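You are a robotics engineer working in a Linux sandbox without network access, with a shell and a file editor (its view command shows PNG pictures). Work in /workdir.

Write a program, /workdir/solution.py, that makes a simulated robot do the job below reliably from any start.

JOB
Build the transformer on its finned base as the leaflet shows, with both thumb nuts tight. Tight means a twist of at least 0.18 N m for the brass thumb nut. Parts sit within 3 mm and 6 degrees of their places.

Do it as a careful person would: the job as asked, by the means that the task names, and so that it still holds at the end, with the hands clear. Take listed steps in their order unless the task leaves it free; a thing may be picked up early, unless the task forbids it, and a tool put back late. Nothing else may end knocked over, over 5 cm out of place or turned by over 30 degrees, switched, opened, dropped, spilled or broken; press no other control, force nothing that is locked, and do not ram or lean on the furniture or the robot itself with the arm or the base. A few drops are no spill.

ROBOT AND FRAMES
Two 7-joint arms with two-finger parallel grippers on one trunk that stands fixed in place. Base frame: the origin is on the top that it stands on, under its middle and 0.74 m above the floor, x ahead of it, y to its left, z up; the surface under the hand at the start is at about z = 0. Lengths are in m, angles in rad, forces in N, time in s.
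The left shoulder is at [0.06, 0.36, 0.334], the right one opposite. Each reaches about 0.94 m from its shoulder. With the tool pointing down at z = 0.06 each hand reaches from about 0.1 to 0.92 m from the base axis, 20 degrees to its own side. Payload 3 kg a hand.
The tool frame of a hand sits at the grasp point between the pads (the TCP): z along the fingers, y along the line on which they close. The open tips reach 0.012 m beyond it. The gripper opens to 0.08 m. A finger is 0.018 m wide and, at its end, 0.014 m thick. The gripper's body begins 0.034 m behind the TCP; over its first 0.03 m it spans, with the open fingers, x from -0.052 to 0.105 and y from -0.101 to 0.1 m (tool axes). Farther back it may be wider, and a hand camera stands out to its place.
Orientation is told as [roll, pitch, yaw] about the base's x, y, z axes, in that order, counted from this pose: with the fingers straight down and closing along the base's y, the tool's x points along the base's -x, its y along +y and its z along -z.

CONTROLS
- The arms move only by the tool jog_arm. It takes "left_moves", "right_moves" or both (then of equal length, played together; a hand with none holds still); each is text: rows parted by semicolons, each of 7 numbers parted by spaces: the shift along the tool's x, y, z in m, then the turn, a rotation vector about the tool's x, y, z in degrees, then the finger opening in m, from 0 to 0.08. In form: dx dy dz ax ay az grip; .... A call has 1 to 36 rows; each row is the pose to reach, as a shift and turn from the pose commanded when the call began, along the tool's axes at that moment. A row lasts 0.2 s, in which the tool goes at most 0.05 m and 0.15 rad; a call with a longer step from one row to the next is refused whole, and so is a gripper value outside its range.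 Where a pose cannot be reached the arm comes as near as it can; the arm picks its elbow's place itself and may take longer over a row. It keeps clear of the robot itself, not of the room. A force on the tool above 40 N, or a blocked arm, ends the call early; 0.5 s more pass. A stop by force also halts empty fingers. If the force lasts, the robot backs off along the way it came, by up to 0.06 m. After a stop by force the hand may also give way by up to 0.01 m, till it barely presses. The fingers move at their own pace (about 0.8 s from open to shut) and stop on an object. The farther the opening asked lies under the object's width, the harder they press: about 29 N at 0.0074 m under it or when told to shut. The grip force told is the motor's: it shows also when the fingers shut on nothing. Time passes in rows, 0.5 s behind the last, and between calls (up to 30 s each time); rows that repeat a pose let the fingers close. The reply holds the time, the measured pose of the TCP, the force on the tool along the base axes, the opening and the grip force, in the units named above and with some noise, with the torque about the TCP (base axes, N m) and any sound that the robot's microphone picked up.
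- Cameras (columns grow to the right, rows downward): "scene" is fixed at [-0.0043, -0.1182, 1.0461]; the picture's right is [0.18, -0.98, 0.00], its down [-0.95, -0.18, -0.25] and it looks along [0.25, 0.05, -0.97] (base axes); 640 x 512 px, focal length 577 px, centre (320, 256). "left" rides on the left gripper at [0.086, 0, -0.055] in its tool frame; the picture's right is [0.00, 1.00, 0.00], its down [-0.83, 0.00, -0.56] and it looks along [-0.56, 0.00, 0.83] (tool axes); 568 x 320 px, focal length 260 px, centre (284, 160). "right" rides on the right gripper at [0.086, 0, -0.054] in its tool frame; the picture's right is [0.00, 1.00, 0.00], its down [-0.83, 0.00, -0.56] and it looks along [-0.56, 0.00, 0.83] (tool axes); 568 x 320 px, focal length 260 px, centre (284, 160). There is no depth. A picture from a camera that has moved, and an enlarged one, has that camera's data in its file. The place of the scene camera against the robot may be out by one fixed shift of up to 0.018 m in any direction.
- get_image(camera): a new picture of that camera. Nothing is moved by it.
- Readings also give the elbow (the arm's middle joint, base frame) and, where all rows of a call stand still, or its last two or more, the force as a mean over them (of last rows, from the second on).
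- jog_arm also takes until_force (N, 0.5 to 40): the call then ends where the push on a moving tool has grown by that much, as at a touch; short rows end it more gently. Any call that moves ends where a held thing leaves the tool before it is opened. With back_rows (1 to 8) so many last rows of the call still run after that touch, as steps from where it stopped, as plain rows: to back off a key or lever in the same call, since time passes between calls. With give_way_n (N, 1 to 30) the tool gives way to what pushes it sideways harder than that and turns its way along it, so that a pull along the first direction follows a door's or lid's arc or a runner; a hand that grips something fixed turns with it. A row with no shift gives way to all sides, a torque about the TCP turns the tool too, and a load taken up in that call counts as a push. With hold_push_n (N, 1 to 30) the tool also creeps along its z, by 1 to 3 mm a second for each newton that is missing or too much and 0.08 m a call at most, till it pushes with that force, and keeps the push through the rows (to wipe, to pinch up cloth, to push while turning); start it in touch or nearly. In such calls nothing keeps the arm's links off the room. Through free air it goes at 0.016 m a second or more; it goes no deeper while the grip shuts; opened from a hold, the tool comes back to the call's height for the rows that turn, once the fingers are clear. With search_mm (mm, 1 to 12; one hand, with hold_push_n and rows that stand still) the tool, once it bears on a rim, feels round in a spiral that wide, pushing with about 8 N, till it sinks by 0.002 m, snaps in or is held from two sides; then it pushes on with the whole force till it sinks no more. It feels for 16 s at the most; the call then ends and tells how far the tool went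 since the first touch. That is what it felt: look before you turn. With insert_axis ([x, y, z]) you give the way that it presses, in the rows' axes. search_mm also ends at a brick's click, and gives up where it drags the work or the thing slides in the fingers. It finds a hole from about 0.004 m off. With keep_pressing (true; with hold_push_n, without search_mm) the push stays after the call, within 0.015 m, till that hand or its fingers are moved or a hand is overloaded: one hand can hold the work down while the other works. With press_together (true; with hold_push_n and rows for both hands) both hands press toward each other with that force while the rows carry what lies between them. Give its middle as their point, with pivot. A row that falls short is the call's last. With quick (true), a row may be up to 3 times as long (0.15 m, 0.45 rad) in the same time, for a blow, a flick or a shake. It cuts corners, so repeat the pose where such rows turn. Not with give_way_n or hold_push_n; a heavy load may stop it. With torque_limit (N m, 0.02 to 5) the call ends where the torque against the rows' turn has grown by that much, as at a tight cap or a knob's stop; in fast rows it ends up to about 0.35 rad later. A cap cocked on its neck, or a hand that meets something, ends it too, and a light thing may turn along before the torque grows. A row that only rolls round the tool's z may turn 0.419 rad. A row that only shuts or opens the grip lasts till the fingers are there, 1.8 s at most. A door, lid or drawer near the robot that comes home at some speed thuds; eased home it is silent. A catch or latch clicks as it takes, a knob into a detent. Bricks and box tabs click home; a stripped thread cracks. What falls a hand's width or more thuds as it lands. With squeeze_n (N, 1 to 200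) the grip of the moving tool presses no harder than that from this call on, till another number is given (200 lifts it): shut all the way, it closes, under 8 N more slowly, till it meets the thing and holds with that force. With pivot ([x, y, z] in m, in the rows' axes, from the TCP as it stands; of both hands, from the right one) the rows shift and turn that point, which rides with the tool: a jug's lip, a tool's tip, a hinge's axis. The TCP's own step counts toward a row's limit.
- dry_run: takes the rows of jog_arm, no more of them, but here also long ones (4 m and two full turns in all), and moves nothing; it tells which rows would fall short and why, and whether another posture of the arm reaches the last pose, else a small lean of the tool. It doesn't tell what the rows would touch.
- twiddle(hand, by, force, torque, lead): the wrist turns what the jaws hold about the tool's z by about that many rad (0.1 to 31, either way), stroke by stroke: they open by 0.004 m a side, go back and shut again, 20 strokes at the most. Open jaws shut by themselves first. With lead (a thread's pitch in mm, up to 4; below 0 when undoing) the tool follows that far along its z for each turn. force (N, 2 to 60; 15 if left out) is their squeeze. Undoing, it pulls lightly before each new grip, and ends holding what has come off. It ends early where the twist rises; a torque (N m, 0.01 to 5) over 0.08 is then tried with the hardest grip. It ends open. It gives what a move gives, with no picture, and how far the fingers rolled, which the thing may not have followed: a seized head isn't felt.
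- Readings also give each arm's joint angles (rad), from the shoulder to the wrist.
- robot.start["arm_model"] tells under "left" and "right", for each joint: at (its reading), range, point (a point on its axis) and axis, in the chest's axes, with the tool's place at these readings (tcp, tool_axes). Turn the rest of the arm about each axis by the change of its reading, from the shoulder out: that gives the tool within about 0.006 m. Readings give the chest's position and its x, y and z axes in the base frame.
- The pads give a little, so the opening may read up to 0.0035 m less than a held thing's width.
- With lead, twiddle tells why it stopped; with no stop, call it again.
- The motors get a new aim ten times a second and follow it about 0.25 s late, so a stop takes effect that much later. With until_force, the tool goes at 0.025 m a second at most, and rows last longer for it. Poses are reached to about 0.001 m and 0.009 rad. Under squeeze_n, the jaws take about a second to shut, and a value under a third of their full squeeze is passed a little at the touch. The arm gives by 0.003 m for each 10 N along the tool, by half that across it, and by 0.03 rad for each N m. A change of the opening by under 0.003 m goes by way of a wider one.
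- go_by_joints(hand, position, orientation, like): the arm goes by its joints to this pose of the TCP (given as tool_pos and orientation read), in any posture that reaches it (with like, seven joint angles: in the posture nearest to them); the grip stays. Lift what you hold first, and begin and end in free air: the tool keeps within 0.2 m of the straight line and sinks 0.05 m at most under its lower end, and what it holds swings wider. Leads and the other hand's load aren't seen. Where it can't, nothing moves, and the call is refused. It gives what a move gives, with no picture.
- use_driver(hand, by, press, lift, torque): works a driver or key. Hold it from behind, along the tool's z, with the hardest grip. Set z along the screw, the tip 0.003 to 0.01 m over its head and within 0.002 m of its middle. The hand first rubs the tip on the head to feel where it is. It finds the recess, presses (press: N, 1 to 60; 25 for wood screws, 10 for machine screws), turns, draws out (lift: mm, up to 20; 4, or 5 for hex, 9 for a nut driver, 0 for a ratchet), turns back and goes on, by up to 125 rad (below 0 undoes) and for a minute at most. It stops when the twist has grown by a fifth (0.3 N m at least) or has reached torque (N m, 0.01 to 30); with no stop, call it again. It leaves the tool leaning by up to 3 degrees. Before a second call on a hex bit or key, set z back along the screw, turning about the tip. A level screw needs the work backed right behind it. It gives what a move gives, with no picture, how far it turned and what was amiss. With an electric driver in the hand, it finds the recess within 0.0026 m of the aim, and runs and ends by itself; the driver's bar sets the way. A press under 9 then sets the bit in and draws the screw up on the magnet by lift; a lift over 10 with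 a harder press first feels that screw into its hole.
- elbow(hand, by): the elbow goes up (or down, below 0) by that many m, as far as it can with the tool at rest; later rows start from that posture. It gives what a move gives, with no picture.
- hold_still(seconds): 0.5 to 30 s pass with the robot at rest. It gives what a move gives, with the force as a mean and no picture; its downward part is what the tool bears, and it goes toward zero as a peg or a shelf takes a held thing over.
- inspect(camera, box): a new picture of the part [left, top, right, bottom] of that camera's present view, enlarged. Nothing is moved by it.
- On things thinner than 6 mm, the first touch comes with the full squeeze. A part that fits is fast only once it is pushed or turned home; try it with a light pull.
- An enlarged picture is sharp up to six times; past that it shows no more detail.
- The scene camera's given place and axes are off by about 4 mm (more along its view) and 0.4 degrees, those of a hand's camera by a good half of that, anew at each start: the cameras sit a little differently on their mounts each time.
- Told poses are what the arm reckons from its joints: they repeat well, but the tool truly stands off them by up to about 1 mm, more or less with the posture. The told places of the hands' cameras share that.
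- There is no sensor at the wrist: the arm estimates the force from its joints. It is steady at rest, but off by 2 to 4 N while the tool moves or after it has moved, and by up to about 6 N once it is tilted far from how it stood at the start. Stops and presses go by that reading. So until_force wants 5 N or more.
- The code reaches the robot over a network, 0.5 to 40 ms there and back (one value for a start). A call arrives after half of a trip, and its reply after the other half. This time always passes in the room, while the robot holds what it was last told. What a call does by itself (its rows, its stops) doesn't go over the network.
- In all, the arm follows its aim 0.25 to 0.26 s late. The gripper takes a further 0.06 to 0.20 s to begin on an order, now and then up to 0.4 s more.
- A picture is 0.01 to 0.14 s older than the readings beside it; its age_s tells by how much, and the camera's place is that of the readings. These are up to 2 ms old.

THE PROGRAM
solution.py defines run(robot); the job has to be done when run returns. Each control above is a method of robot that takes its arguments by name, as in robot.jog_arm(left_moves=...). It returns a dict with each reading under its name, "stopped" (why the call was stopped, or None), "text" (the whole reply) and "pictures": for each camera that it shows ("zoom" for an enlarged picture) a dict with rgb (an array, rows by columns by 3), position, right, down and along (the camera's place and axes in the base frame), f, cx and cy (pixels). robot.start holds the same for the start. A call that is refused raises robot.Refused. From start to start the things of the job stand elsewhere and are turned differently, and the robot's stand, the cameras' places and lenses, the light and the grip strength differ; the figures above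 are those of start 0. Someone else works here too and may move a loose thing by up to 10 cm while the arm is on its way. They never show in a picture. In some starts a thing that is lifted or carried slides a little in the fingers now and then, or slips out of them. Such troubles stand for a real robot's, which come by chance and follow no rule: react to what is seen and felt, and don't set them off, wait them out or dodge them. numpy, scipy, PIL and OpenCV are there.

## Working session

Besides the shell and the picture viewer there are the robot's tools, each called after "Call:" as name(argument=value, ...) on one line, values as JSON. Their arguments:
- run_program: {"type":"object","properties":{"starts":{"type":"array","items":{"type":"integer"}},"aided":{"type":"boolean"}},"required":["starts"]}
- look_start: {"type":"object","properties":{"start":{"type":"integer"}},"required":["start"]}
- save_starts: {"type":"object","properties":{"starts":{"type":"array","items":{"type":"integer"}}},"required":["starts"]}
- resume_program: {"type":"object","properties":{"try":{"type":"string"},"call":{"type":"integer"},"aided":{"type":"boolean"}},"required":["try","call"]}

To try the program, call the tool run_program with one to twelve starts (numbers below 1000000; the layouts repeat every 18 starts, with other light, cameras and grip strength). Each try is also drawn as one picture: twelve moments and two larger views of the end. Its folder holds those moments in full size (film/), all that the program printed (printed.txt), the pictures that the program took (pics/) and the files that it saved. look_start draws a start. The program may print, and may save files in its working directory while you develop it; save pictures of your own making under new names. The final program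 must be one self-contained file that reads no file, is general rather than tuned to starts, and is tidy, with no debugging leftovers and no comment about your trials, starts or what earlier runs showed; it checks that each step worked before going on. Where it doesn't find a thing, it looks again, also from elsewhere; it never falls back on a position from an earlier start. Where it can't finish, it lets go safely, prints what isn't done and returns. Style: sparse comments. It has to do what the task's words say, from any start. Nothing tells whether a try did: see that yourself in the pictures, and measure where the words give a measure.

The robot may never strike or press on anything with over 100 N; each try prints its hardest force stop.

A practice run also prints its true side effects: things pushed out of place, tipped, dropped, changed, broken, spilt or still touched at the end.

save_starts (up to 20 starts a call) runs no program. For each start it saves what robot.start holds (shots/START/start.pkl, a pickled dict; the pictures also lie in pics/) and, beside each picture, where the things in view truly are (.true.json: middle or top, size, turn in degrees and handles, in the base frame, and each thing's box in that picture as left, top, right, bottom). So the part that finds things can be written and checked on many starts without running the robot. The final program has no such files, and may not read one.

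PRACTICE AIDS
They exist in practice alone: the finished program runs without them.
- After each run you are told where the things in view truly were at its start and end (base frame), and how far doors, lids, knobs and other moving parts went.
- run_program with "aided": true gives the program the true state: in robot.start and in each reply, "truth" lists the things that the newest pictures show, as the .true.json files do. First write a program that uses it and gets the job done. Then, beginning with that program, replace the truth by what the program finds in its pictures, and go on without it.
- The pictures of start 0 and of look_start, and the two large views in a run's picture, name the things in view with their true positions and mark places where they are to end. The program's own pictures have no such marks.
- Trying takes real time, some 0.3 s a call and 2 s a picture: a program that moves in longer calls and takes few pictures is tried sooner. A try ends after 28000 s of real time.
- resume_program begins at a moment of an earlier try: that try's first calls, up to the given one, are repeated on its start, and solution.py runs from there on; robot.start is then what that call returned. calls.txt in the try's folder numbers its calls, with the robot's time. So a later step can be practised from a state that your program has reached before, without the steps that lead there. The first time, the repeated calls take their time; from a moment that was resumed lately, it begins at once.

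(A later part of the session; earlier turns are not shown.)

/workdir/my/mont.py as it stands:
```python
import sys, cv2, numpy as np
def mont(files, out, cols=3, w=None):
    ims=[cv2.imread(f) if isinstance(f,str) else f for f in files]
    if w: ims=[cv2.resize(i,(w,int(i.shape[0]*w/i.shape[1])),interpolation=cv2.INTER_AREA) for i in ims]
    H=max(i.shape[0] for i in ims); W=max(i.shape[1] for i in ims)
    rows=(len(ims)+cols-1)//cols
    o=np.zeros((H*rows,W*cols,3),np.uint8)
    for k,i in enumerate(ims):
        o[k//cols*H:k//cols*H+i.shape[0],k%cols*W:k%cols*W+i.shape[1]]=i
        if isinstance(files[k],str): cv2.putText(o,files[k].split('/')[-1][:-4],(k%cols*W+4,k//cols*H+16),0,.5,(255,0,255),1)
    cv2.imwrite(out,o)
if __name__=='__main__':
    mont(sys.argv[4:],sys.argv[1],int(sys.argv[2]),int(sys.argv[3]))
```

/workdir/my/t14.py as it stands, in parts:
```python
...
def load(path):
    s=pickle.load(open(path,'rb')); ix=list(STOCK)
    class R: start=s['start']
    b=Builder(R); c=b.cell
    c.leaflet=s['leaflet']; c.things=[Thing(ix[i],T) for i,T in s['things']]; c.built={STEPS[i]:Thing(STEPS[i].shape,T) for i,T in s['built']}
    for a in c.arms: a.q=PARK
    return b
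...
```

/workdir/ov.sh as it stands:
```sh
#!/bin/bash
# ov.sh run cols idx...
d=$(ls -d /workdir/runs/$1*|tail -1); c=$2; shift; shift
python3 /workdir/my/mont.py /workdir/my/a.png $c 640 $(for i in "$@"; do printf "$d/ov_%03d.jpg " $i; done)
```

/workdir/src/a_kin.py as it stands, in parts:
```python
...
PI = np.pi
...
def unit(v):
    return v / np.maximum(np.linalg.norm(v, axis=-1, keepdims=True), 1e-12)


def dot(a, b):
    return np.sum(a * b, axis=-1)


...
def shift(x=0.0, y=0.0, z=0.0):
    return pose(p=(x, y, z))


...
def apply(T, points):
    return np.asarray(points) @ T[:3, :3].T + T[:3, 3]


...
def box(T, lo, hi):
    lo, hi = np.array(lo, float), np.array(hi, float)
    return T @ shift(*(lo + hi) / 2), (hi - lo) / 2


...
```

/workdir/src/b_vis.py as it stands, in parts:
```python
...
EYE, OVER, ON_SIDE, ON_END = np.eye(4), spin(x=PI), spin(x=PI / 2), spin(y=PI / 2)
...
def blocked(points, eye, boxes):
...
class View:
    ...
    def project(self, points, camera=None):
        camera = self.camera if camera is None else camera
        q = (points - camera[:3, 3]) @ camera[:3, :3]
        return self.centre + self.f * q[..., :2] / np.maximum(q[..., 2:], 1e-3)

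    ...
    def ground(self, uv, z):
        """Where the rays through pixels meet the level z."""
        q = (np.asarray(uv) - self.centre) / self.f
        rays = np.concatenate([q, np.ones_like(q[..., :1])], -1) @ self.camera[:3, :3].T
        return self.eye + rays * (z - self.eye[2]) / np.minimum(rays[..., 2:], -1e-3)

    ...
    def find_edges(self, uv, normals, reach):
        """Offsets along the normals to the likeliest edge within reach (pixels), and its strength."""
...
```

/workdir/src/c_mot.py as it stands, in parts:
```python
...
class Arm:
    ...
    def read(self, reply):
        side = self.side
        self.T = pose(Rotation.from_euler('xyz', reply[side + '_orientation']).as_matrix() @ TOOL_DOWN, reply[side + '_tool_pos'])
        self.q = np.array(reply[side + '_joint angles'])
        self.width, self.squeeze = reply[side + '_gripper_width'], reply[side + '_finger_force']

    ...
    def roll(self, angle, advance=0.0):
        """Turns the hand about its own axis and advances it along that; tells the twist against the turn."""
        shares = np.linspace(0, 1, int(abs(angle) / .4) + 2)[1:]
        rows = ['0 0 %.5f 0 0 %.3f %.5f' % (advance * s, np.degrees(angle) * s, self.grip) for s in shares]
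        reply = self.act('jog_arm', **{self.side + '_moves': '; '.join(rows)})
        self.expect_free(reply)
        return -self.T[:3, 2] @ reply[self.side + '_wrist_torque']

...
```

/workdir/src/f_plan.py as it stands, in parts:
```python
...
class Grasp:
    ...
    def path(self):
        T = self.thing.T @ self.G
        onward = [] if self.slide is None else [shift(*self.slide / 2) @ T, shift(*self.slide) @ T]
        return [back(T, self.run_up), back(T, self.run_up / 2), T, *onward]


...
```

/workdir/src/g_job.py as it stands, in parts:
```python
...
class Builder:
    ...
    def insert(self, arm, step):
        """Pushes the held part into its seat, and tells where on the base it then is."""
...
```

View /workdir/my/a.png

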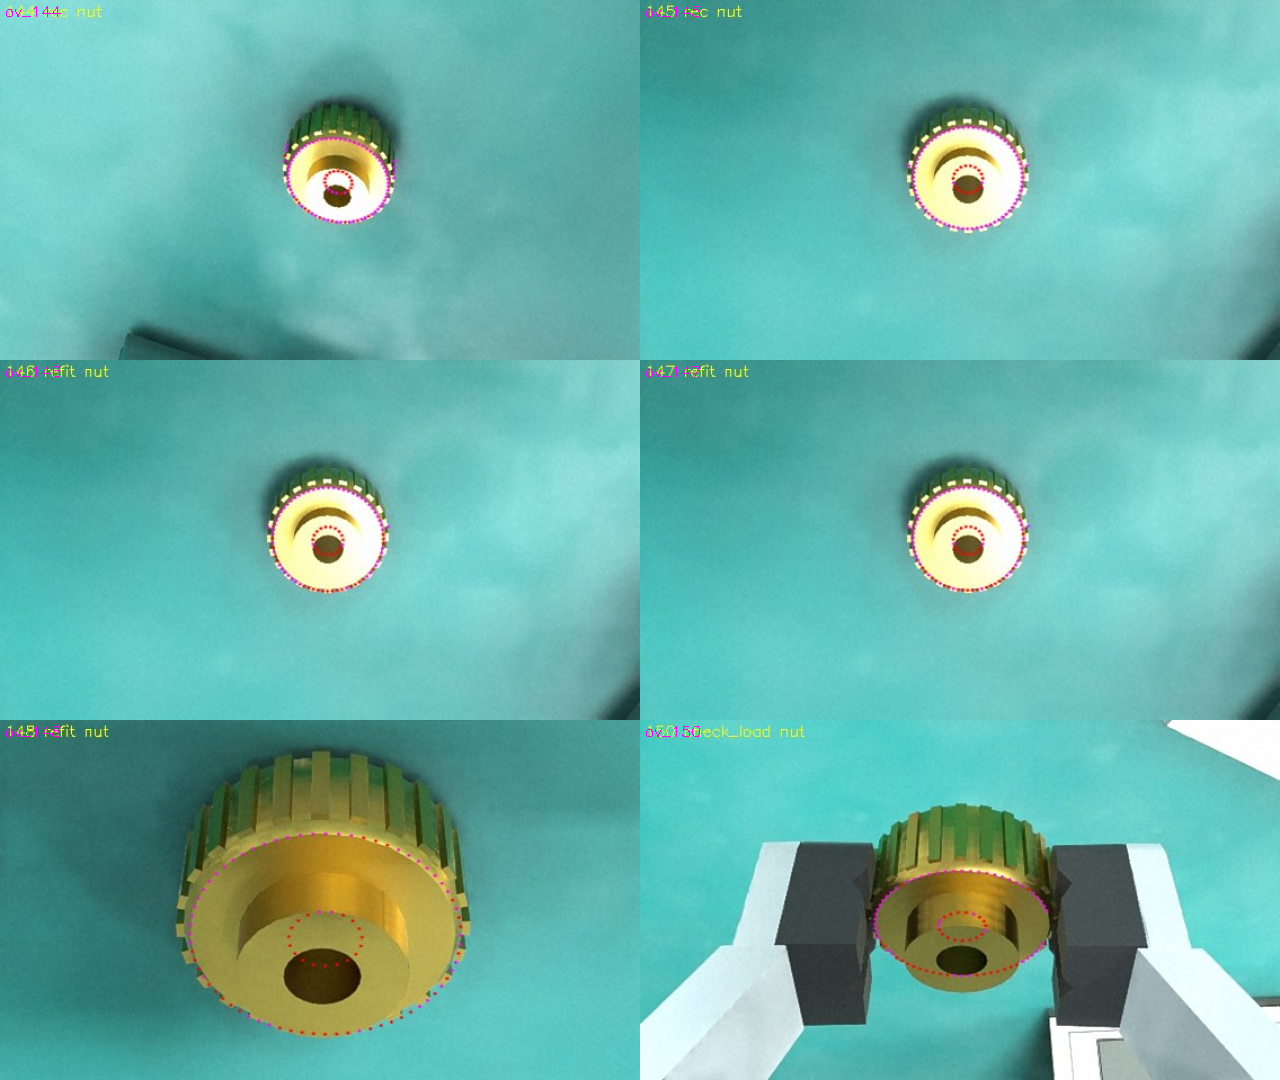

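```bash
cd /workdir; sed -n '222,247p;343,366p' runs/044_start49/dev.txt | cut -c1-330; ./ov.sh 044_start49 2 97 99 100 107 140 143
```

```text
[221 262s] left jog_arm move<withdraw  p [268.4  36.  169.3] err [-0.1 0.0 0.3|-0.0 0.0 -0.1] w 33.2 ff 0.1 F [0.7 0.4 0.3] q [-0.88  0.67  1.76  2.7  -0.95  0.85 -0.44]  
[221 262s] VERIFY [0.6 0.5 -0.3|-0.3 -0.8 -0.3]
[221 262s] STATE state5 221
[221 262s] >> plan first nut
[221 262s] << plan ('left', '[174.4 -98.6 0.0|0.0 -0.0 0.0]', 'tool', '[174.4 -98.6 15.0|0.0 -0.0 0.0]', 0.14, 3.51, 'least', 0.4, None, None) cpu 1.0
[221 262s] >> reach_for 
[226 269s]   recognise#97 nut [174. -99.   8.] [177.7 -101.5 -0.1|0.0 0.0 0.0]
[226 269s]   fit#98 refit nut share 1.00 n 91 d [3.3 -3.0 -0.1|0.0 0.0 0.0] 
[227 271s] left jog_arm move<reach_for  p [ 177.3 -100.3   49.1] err [-0.4 1.2 -0.9|0.3 0.0 -0.0] w 50.2 ff 0.1 F [0.9 1.1 0.2] q [ 0.84  0.42  0.41  2.44 -0.48  0.36  1.67]  
[228 271s]   fit#99 refit nut share 0.98 n 89 d [0.0 0.1 0.2|0.0 -0.0 -0.0] 
[229 272s] left jog_arm move<reach_for  p [ 178.1 -101.7   33.2] err [0.3 -0.2 0.2|0.3 -0.0 0.0] w 50.2 ff 0.1 F [-0.3 -0.2  0.2] q [ 0.87  0.47  0.36  2.42 -0.52  0.33  1.7 ]  
[230 274s] left jog_arm feel_to<reach_for {'until_force': 8} p [ 177.7 -102.3   15.7] err [-0.1 -0.8 0.7|-0.2 0.2 0.0] w 50.2 ff 0.0 F [ 0.  -0.5  0. ] q [ 0.91  0.52  0.32  2.4  -0.55  0.29  1.72]  
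[230 274s] >> pick 
[231 275s] left jog_arm set_grip<grab {'squeeze_n': 200} p [ 177.7 -102.2   15.6] err [0.0 0.1 -0.1|-0.0 0.0 -0.1] w 24.6 ff 34.7 F [ 0.2 -0.7 -0.2] q [ 0.91  0.52  0.32  2.4  -0.55  0.29  1.72]  
[232 277s] left jog_arm pick<g  p [ 177.4 -101.1  155.6] err [-0.7 0.7 0.0|0.0 0.0 0.0] w 0.0 ff 27.1 F [ 0.8  0.3 -0.8] q [ 0.68  0.11  0.63  2.48 -0.12  0.57  1.4 ]  
[233 277s]   fit#100 check_load nut share 0.12 n 17 d [-0.7 1.0 -0.8|-0.7 -0.4 0.0] 
[233 277s]   fit#101 check_load nut share 0.43 n 21 d [-2.4 0.8 -1.6|0.3 0.8 0.0] 
[233 277s]   fit#102 check_load nut share 0.12 n 19 d [-0.8 0.3 -1.6|-0.4 -0.9 0.0] 
[233 277s]   fit#103 check_load nut share 0.13 n 15 d [0.0 -0.7 0.1|0.5 0.1 0.0] 
[233 277s]   fit#104 check_load nut share 0.47 n 15 d [0.1 -0.5 0.4|0.6 0.7 0.0] 
[233 277s]   fit#105 check_load nut share 0.07 n 15 d [-0.1 -0.1 -0.5|0.1 -0.2 -0.0] 
[233 277s]   fit#106 check_load nut share 0.40 n 15 d [-0.2 -0.9 -0.0|0.6 0.1 0.0] 
[233 277s] !! pick the nut is not seen in the grip
[233 277s] >> recover first nut 
[234 279s] left jog_arm set_grip<recover  p [ 177.6 -101.2  155.4] err [0.2 -0.1 -0.2|0.0 0.0 0.0] w 40.0 ff 0.1 F [ 1.1  0.8 -1. ] q [ 0.68  0.12  0.63  2.48 -0.12  0.57  1.4 ]  
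[235 280s] left jog_arm recover<g  p [ 177.5 -101.2  169.7] err [-0.1 0.0 -0.3|0.1 -0.0 0.1] w 40.0 ff 0.2 F [ 0.5  0.  -0.1] q [ 0.67  0.07  0.64  2.48 -0.07  0.61  1.37]  
[305 385s] STATE state6 305
[305 385s] >> plan second nut
[305 385s] << plan ('left', '[175.8 -79.0 0.0|-0.0 0.0 0.0]', 'tool', '[175.8 -79.0 15.0|0.0 0.0 90.0]', 0.14, 3.51, 'least', 0.4, None, None) cpu 0.6
[305 385s] >> reach_for 
[308 388s]   recognise#139 nut [176. -79.   8.] [176.1 -79.0 16.1|-180.0 -0.0 -0.0]
[308 388s] >> plan second nut
[308 388s] << plan ('left', '[176.1 -79.0 16.0|-180.0 -0.0 -0.0]', 'tool', '[176.1 -79.0 17.2|-0.0 -25.8 90.0]', 0.1, 0.48, 'least', 0.4, None, ('[272.2 -150.0 16.3|104.3 -0.0 90.0]', 'tool', '[271.1 -150.0 16.6|-0.0 49.9 180.0]')) cpu 3.4
[308 388s] >> reach_for 
[312 395s]   recognise#140 nut [176. -79.   8.] [176.1 -79.6 16.7|180.0 -0.0 0.0]
[312 395s]   fit#141 refit nut share 0.66 n 121 d [-0.0 0.5 -0.6|0.0 0.0 0.0] 
[312 395s]   fit#142 refit nut share 0.66 n 121 d [0.0 -0.1 -0.6|0.0 0.0 -0.0] 
[313 397s] left jog_arm move<reach_for  p [176.3 -95.2  48.3] err [0.2 -0.5 -0.4|-0.2 0.0 0.0] w 49.7 ff 0.1 F [-0.2 -1.3  0.2] q [ 0.38  0.86  0.99  2.09 -0.85  1.22 -2.78]  
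[314 397s]   fit#143 refit nut share 0.65 n 121 d [0.1 -0.5 -0.3|-0.1 -0.0 -0.0] 
[315 398s] left jog_arm move<reach_for  p [176.1 -86.6  34.1] err [-0.1 0.3 0.7|-0.2 0.0 0.0] w 49.7 ff 0.0 F [ 0.6 -1.1 -2.1] q [ 0.38  0.88  0.97  2.11 -0.87  1.2  -2.77]  
[316 400s] left jog_arm feel_to<reach_for {'until_force': 8} p [176.  -79.2  17. ] err [-0.2 -0.2 -0.2|0.3 -0.2 0.1] w 49.7 ff 0.0 F [-0.3 -0.7 -1.3] q [ 0.4   0.9   0.93  2.12 -0.9   1.18 -2.75]  
[316 400s] >> pick 
[317 402s] left jog_arm set_grip<grab {'squeeze_n': 200} p [176.  -79.2  16.9] err [0.0 0.0 -0.1|0.0 0.0 0.0] w 24.6 ff 35.2 F [-0.8 -0.2 -1.5] q [ 0.4   0.9   0.93  2.12 -0.9   1.18 -2.75]  
[318 404s] left jog_arm pick<g  p [ 176.6 -120.3  107.6] err [0.7 0.3 0.3|0.0 0.0 -0.1] w 0.0 ff 27.9 F [-0.6 -1.1 -1.6] q [ 0.38  0.8   1.07  2.02 -0.75  1.34 -2.83] stopped in row 6 (left hand): the held thing left the tool; the commanded pose is now the measured one 
[318 404s] TEXT time: 403.7 | left joints allow a turn about the tool's z of: [0.873, -5.236] | stopped in row 6 (left hand): the held thing left the tool; the commanded pose is now the measured one
[318 404s] !! pick the left arm was stopped: stopped in row 6 (left hand): the held thing left the tool; the commanded pose is now the measured one
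[318 404s] >> recover second nut 
[319 405s] left jog_arm set_grip<recover  p [ 176.6 -120.3  107.5] err [0.0 0.0 -0.1|0.0 0.0 0.0] w 40.0 ff 0.1 F [-0.8 -0.5 -1.5] q [ 0.38  0.8   1.07  2.02 -0.75  1.34 -2.83]  
[320 406s] left jog_arm recover<g  p [ 176.9 -143.   166.1] err [0.4 0.6 0.6|0.0 0.0 0.0] w 40.0 ff 0.0 F [-0.5 -0.5 -1.2] q [ 0.39  0.75  1.13  1.92 -0.67  1.46 -2.87]  
[322 406s]   recognise#144 nut [ 198. -119.   16.] [199.9 -112.8 -3.4|-0.1 -0.0 0.0]
```

View /workdir/my/a.png

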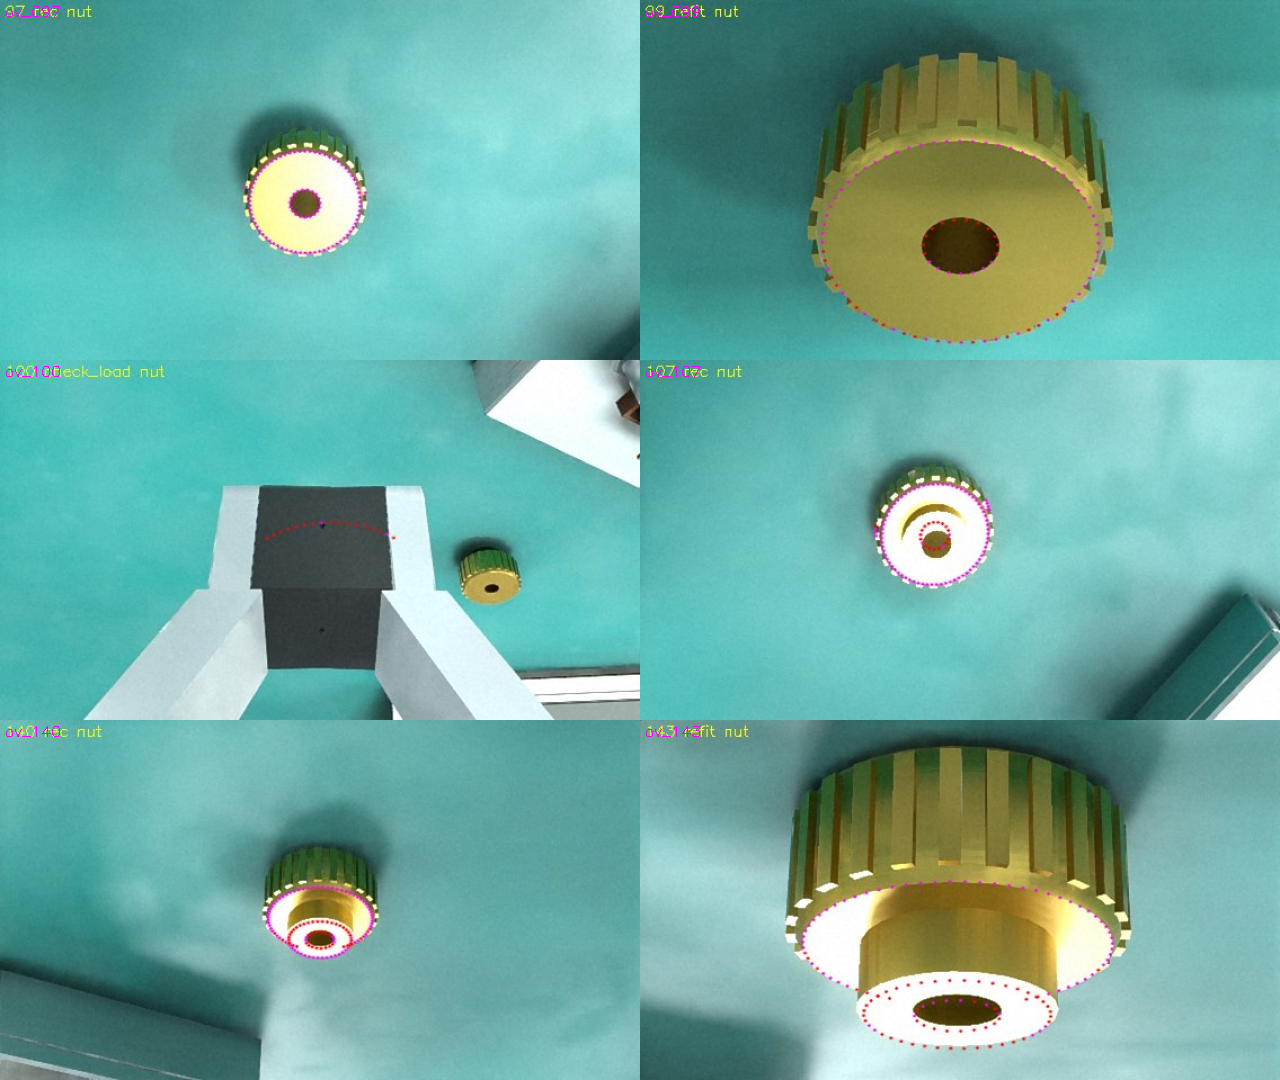

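```bash
cd /workdir; ls my; cat > my/fl.py <<'EOF'
import pickle, sys, cv2, numpy as np
sys.path.insert(0,'/workdir/my')
def fits(run):
    import glob
    f=open(sorted(glob.glob('/workdir/runs/%s*'%run))[-1]+'/fits.pkl','rb'); out={}
    for _ in range(100000):
        try: d=pickle.load(f)
        except Exception: break
        out[d['n']]=d
    return out
def src():
    import glob
    g={}
    exec(''.join(open(p).read() for p in sorted(glob.glob('/workdir/src/[a-z]_*.py'))),g)
    return g
def mkview(g,d,i=-1):
    png,f,c,holder,cam,screens=d['views'][i]
    v=g['View'](dict(rgb=cv2.imdecode(png,1),f=f,cx=c[0]+.5,cy=c[1]+.5),holder,g['inv'](holder)@cam,screens)
    if 'hidden' in d:
        v.hidden=cv2.imdecode(d['hidden'],0)>0; v.colours=g['colour_masks'](v)
    v.load=[]
    return v
EOF
cat > my/t30.py <<'EOF'
exec(open('/workdir/my/fl.py').read())
g=src(); globals().update(g)
F=fits('044_start49')
from scipy.optimize import least_squares
np.set_printoptions(precision=2,suppress=True)
for n in (143,148,141,146,150):
    d=F[n]; v=mkview(g,d)
    T0=d['r'][0]
    if T0[2,2]>0:
        T0=T0@shift(z=.0215)@OVER
        if n!=150:
            c=v.ground(v.project(apply(T0,(0,0,.0055))),.0105); T0=shift(c[0],c[1],.016)@OVER
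    # params: x y, shoulder z, shoulder r, collar r, bore r, collar z
    x=np.array([0,0,.0055,.0118,.0074,.0032,0.])
    a=np.linspace(0,2*PI,80,endpoint=False); out=np.c_[np.cos(a),np.sin(a),0*a]
    def circ(x): return [apply(T0,out*r+[x[0],x[1],z]) for r,z in ((x[3],x[2]),(x[4],x[6]),(x[5],x[6]))]
    for reach in (8,5,3,2,2):
        data=[]
        for k,P in enumerate(circ(x)):
            uv=v.project(P); t=unit(np.roll(uv,-1,0)-np.roll(uv,1,0)); nn=np.c_[-t[:,1],t[:,0]]
            off,st=v.find_edges(uv,nn,reach*(1 if n in(143,148,150) else .5))
            w=np.clip((st-3)/12,0,1)
            if k==0: w=w*~blocked(P,v.eye,[box(T0,(-.0075,-.0075,0),(.0075,.0075,.005))])
            data.append((uv+off[:,None]*nn,nn,w))
        def res(y): return np.concatenate([dot(v.project(P)-u,nn)*w for P,(u,nn,w) in zip(circ(y),data)]+[[y[6]*1e5]])
        x=least_squares(res,x,loss='cauchy',f_scale=.5,x_scale=1e-3).x
    print(n,x*1e3, 'eye',(v.eye-T0[:3,3])*1e3)
EOF
OMP_NUM_THREADS=1 python3 my/t30.py
```

```text
a.png
b.png
dev.py
devlib.py
e1.py
e2.py
e3.py
e4.py
e5.py
e6.py
e7.py
e8.py
e9.py
ed.py
k1.py
k2.py
k3.py
k4.py
k5.py
k6.py
m1.py
m2.py
m3.py
m4.py
m5.py
m6.py
meas.py
mont.py
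ov0.png
ov1.png
ov2.png
p1.py
p2.py
p3.py
p4.py
p5.py
p6.py
p7.py
p8.py
p_survey.py
replay.py
showlog.py
t1.py
t10.py
t11.py
t12.py
t12.txt
t13.py
t14.py
t15.py
t16.py
t17.py
t18.py
t19.py
t2.py
t20.py
t21.py
t22.py
t23.py
t24.py
t25.py
t26.py
t27.py
t28.py
t3.py
t4.py
t5.py
t5.txt
t6.py
t7.py
t8.py
t9.py
v1.py
v2.py
143 [-0.    1.14  4.96 11.73  7.5   3.27 -0.  ] eye [  -0.55 -120.3    46.49]
148 [-0.73  0.23  4.99 11.76  7.49  3.34  0.  ] eye [-90.07   0.81  91.43]
141 [-0.02  0.67  4.91 11.78  7.55  3.15 -0.  ] eye [  -1.01 -146.87  104.56]
146 [-0.49  0.02  5.17 11.79  7.53  3.25  0.  ] eye [-88.38  -0.87 197.17]
150 [-0.8   0.01  4.95 11.7   7.47  3.31 -0.  ] eye [-89.94   0.64  56.75]
```

```bash
cd /workdir; for r in 044_start44 044_start38; do echo == $r; cat runs/$r/printed.txt; grep -n "base share\|NUT\|TWIST\|WRUNG\|>> \|!! \|STATE" runs/$r/dev.txt | awk '/STATE state5/{f=1} f' | awk '!/base share/ || ($0 ~ /base share 0\.[0-6]/) || (match($0,/ (-?[0-9.]+)\] *$/,m) && (m[1]>1 || m[1]<-1))' | cut -c1-170; done
```

```text
== 044_start44
lower core: the core is not where it was
The transformer is built and both nuts are tight.
261:[238 277s] STATE state5 238
262:[238 277s] >> plan first nut
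264:[238 277s] >> reach_for 
271:[245 285s] >> pick 
275:[248 288s] >> insert right first nut
290:[261 302s] >> hand_at first nut
291:[261 302s] >> run_down right first nut 
296:[263 305s] NUT [-0.2 -0.1 6.4|0.2 -0.3 90.0]
305:[269 315s] NUT [-0.2 -0.0 5.3|-0.1 0.1 -0.0]
314:[275 326s] NUT [0.3 0.3 4.4|0.2 0.2 0.0]
323:[281 336s] NUT [0.2 0.2 3.4|0.3 0.2 0.0]
332:[287 347s] NUT [0.1 0.1 2.6|0.3 0.3 0.0]
341:[293 357s] NUT [-0.2 0.1 2.2|0.3 0.1 0.0]
350:[299 367s] NUT [-0.1 -0.1 1.3|0.2 0.0 0.0]
356:[304 375s] STATE state6 304
357:[304 375s] >> plan second nut
359:[304 375s] >> reach_for 
366:[316 392s] >> pick 
370:[319 395s] >> insert right second nut
385:[335 414s] >> hand_at second nut
386:[335 414s] >> run_down right second nut 
391:[337 417s] NUT [-0.0 -0.0 5.1|0.1 0.2 0.0]
400:[343 428s] NUT [0.3 0.4 3.8|-0.3 -0.1 0.0]
409:[349 438s] NUT [0.0 0.1 3.3|-0.1 0.2 -0.0]
418:[355 449s] NUT [-0.1 0.0 2.8|0.1 0.3 0.0]
427:[361 459s] NUT [0.0 -0.1 2.0|0.1 0.3 0.0]
436:[367 471s] NUT [0.2 -0.1 1.2|0.1 0.3 0.0]
445:[373 481s] NUT [-0.0 -0.0 0.6|0.1 0.2 0.0]
454:[379 492s] NUT [0.1 -0.0 -0.1|0.3 0.1 0.0]
459:[383 497s] >> wring right second nut
463:[400 508s] NUT [-0.2 0.1 -0.3|0.4 0.1 0.0]
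467:[412 517s] TWIST [ 0.04  0.16  0.08  0.03 -0.05  0.05  0.09  0.04  0.02] 0.05424357746257492 0.11683165805320359
469:[422 524s] TWIST [ 0.04  0.09  0.05  0.01  0.01 -0.03 -0.12 -0.15 -0.06] 0.05424357746257492 0.09145976542159744
471:[432 530s] TWIST [-0.08 -0.    0.02  0.08 -0.09 -0.09 -0.05  0.01 -0.01] 0.05424357746257492 0.18918179024827267
473:[442 537s] TWIST [ 0.04 -0.   -0.    0.11  0.06 -0.04 -0.03 -0.09 -0.15] 0.05424357746257492 0.3170512048995561
475:[452 544s] TWIST [-0.15  0.1   0.05  0.09  0.13  0.05 -0.    0.04  0.03] 0.05970700643880408 0.1400504903538976
477:[462 551s] TWIST [ 0.19  0.19  0.08  0.02  0.02  0.1   0.04  0.06 -0.07] 0.08866312648392831 0.19316189328060313
479:[472 558s] TWIST [-0.08  0.01 -0.04  0.04  0.02  0.09  0.07  0.11  0.2 ] 0.08866312648392831 0.18460742505616057
481:[482 564s] TWIST [0.12 0.13 0.2  0.12 0.1  0.29 0.42 0.37 0.23] 0.23123752062693048 0.47416848337382705
483:[484 565s]   fit#187 refit base share 0.45 n 529 d [-0.2 -2.1 -0.1|0.0 -0.0 2.2] 
484:[484 565s]   fit#188 refit base share 0.47 n 531 d [-0.5 -2.3 -0.5|0.0 -0.0 1.4] 
485:[484 565s]   fit#189 refit base share 0.46 n 528 d [0.0 -1.2 -0.6|0.0 -0.0 3.2] 
486:[484 565s]   fit#190 refit base share 0.45 n 527 d [-1.4 -2.0 0.2|0.0 0.0 0.9] 
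487:[484 565s]   fit#191 refit base share 0.45 n 521 d [0.4 -2.4 0.2|-0.0 -0.0 1.8] 
488:[484 565s]   fit#192 refit base share 0.40 n 517 d [-0.3 0.4 1.3|-0.1 -0.0 0.5] 
489:[484 565s]   fit#193 refit base share 0.88 n 455 d [0.9 -2.5 0.5|0.1 0.1 -3.5] 
491:[485 568s] WRUNG 0.23123752062693048
493:[486 569s] STATE state7 486
494:[486 569s] >> hand_at first nut
501:[490 576s] NUT [-0.1 -0.1 1.6|-0.1 -0.3 0.0]
504:[492 580s] >> run_down right first nut 
508:[494 580s] NUT [-0.2 -0.0 1.0|-0.0 0.2 -0.0]
517:[500 593s] NUT [0.0 0.4 0.1|0.1 0.4 0.0]
522:[504 600s] >> wring right first nut
524:[521 612s]   fit#206 refit base share 0.95 n 458 d [-0.5 0.6 0.8|0.0 0.0 -1.5] 
527:[521 612s] NUT [-0.1 0.1 -0.2|0.1 -0.0 -0.0]
531:[533 621s] TWIST [0.01 0.08 0.28 0.33 0.28 0.28 0.27 0.37 0.22] 0.26310352235299594 0.11524812868387926
533:[543 627s] TWIST [0.39 0.32 0.49 0.47 0.44 0.39 0.33 0.34 0.32] 0.3934390457894513 0.1249681513551584
539:[549 631s]   fit#213 refit base share 0.96 n 446 d [1.7 8.0 1.2|0.0 0.1 -9.5] 
541:[550 634s] WRUNG 0.3934390457894513
== 044_start38
first nut: the base is not where it was
The transformer is built and both nuts are tight.
264:[243 296s] STATE state5 243
265:[243 296s] >> plan first nut
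267:[243 296s] >> reach_for 
274:[252 310s] >> pick 
278:[255 313s] >> insert right first nut
293:[271 331s] >> hand_at first nut
294:[271 331s] >> run_down right first nut 
299:[273 334s] NUT [0.0 -0.1 5.7|-0.1 -0.3 0.0]
308:[279 344s] NUT [-0.0 0.2 4.7|-0.1 -0.3 0.0]
317:[285 355s] NUT [-0.1 0.0 3.9|-0.1 -0.2 0.0]
326:[291 365s] NUT [-0.1 -0.0 3.2|-0.1 -0.3 0.0]
335:[297 375s] NUT [-0.1 0.1 2.3|-0.0 -0.3 0.0]
344:[303 386s] NUT [-0.1 -0.0 1.5|0.0 -0.2 -0.0]
353:[309 396s] NUT [-0.2 -0.0 0.7|-0.0 -0.2 0.0]
359:[314 403s] STATE state6 314
360:[314 403s] >> plan second nut
362:[314 403s] >> reach_for 
370:[329 430s] >> pick 
374:[332 433s] >> insert left second nut
389:[348 451s] >> hand_at second nut
390:[348 451s] >> run_down left second nut 
395:[350 455s] NUT [-0.0 -0.1 5.4|-0.1 -0.5 120.0]
404:[356 465s] NUT [-0.0 -0.0 4.7|0.4 0.3 0.0]
413:[362 474s] NUT [0.0 0.0 3.8|0.5 0.4 0.0]
422:[368 484s] NUT [0.0 0.1 3.1|0.5 0.2 0.0]
431:[374 494s] NUT [-0.1 0.1 2.4|0.5 0.3 0.0]
440:[380 504s] NUT [0.2 -0.1 1.4|0.6 0.1 0.0]
449:[386 514s] NUT [0.0 -0.0 0.8|0.4 0.2 0.0]
458:[392 524s] NUT [0.1 -0.0 0.0|0.5 0.3 0.0]
463:[396 531s] >> wring left second nut
468:[413 542s] NUT [0.0 -0.1 0.1|0.1 -0.5 -0.0]
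472:[425 551s] TWIST [-0.04 -0.03 -0.03  0.03  0.01 -0.08  0.01 -0.04 -0.06] -0.02459804283419802 0.12184751178278952
474:[435 557s] TWIST [-0.08 -0.06 -0.01  0.02 -0.   -0.01  0.02 -0.02  0.02] -0.00944954232001467 0.056181098880571684
476:[445 564s] TWIST [ 0.06  0.01 -0.04  0.05 -0.01 -0.03 -0.08 -0.1  -0.02] 0.009186998112928236 0.0757886521599858
478:[455 570s] TWIST [ 0.09  0.14  0.24  0.23  0.08 -0.03  0.02  0.13  0.1 ] 0.1094729154447783 0.12049057396837382
480:[465 577s] TWIST [0.12 0.12 0.17 0.16 0.18 0.21 0.24 0.17 0.17] 0.18104903845214212 0.043010698508444745
482:[475 583s] TWIST [0.19 0.25 0.28 0.28 0.27 0.29 0.32 0.3  0.27] 0.2802788518197614 0.3130436866212718
490:[482 588s] WRUNG 0.2802788518197614
492:[483 590s] STATE state7 483
493:[483 590s] >> hand_at first nut
500:[487 595s] NUT [-0.2 0.0 0.6|0.5 -0.1 -0.0]
503:[489 599s] >> run_down left first nut 
508:[491 600s] NUT [0.0 0.1 1.4|0.6 0.4 0.0]
517:[497 612s] NUT [0.2 0.1 0.5|0.6 0.2 0.0]
523:[503 623s]   fit#197 refit base share 0.49 n 533 d [-0.3 -0.1 -0.7|0.0 0.0 -0.4] 
525:[505 623s] !! run_down the base is not where it was
526:[505 623s] >> recover first nut 
530:[509 626s] >> hand_at first nut
537:[512 629s] NUT [-0.1 -0.1 -0.3|0.3 -0.6 -0.0]
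540:[514 634s] >> run_down left first nut 
545:[516 635s] NUT [-0.0 0.2 0.6|0.5 0.4 0.0]
551:[522 646s]   fit#209 refit base share 0.52 n 528 d [0.7 0.7 -1.3|0.1 0.0 -2.1] 
554:[522 646s] NUT [-1.0 -0.5 1.1|0.3 -0.3 -0.0]
559:[526 652s] >> wring left first nut
560:[543 663s]   fit#212 refit base share 0.60 n 518 d [-0.5 0.7 0.5|0.1 0.3 -1.8] 
563:[543 663s] NUT [-0.0 0.7 -1.1|-0.4 -0.2 0.0]
567:[555 672s] TWIST [0.1  0.01 0.17 0.18 0.3  0.18 0.19 0.1  0.18] 0.16046278519687485 0.4140985973946903
569:[565 679s] TWIST [0.37 0.37 0.3  0.22 0.23 0.19 0.21 0.26 0.12] 0.26546712876669915 1.0454620625263282
570:[575 685s]   fit#217 refit base share 0.87 n 503 d [1.0 0.7 0.7|0.0 0.0 -1.3] 
571:[575 685s] TWIST [0.11 0.17 0.12 0.03 0.1  0.04 0.06 0.15 0.2 ] 0.26546712876669915 2.3558836751767016
573:[577 686s]   fit#218 refit base share 0.96 n 461 d [0.4 4.4 0.8|0.0 0.0 -6.6] 
575:[578 687s] WRUNG 0.26546712876669915
```

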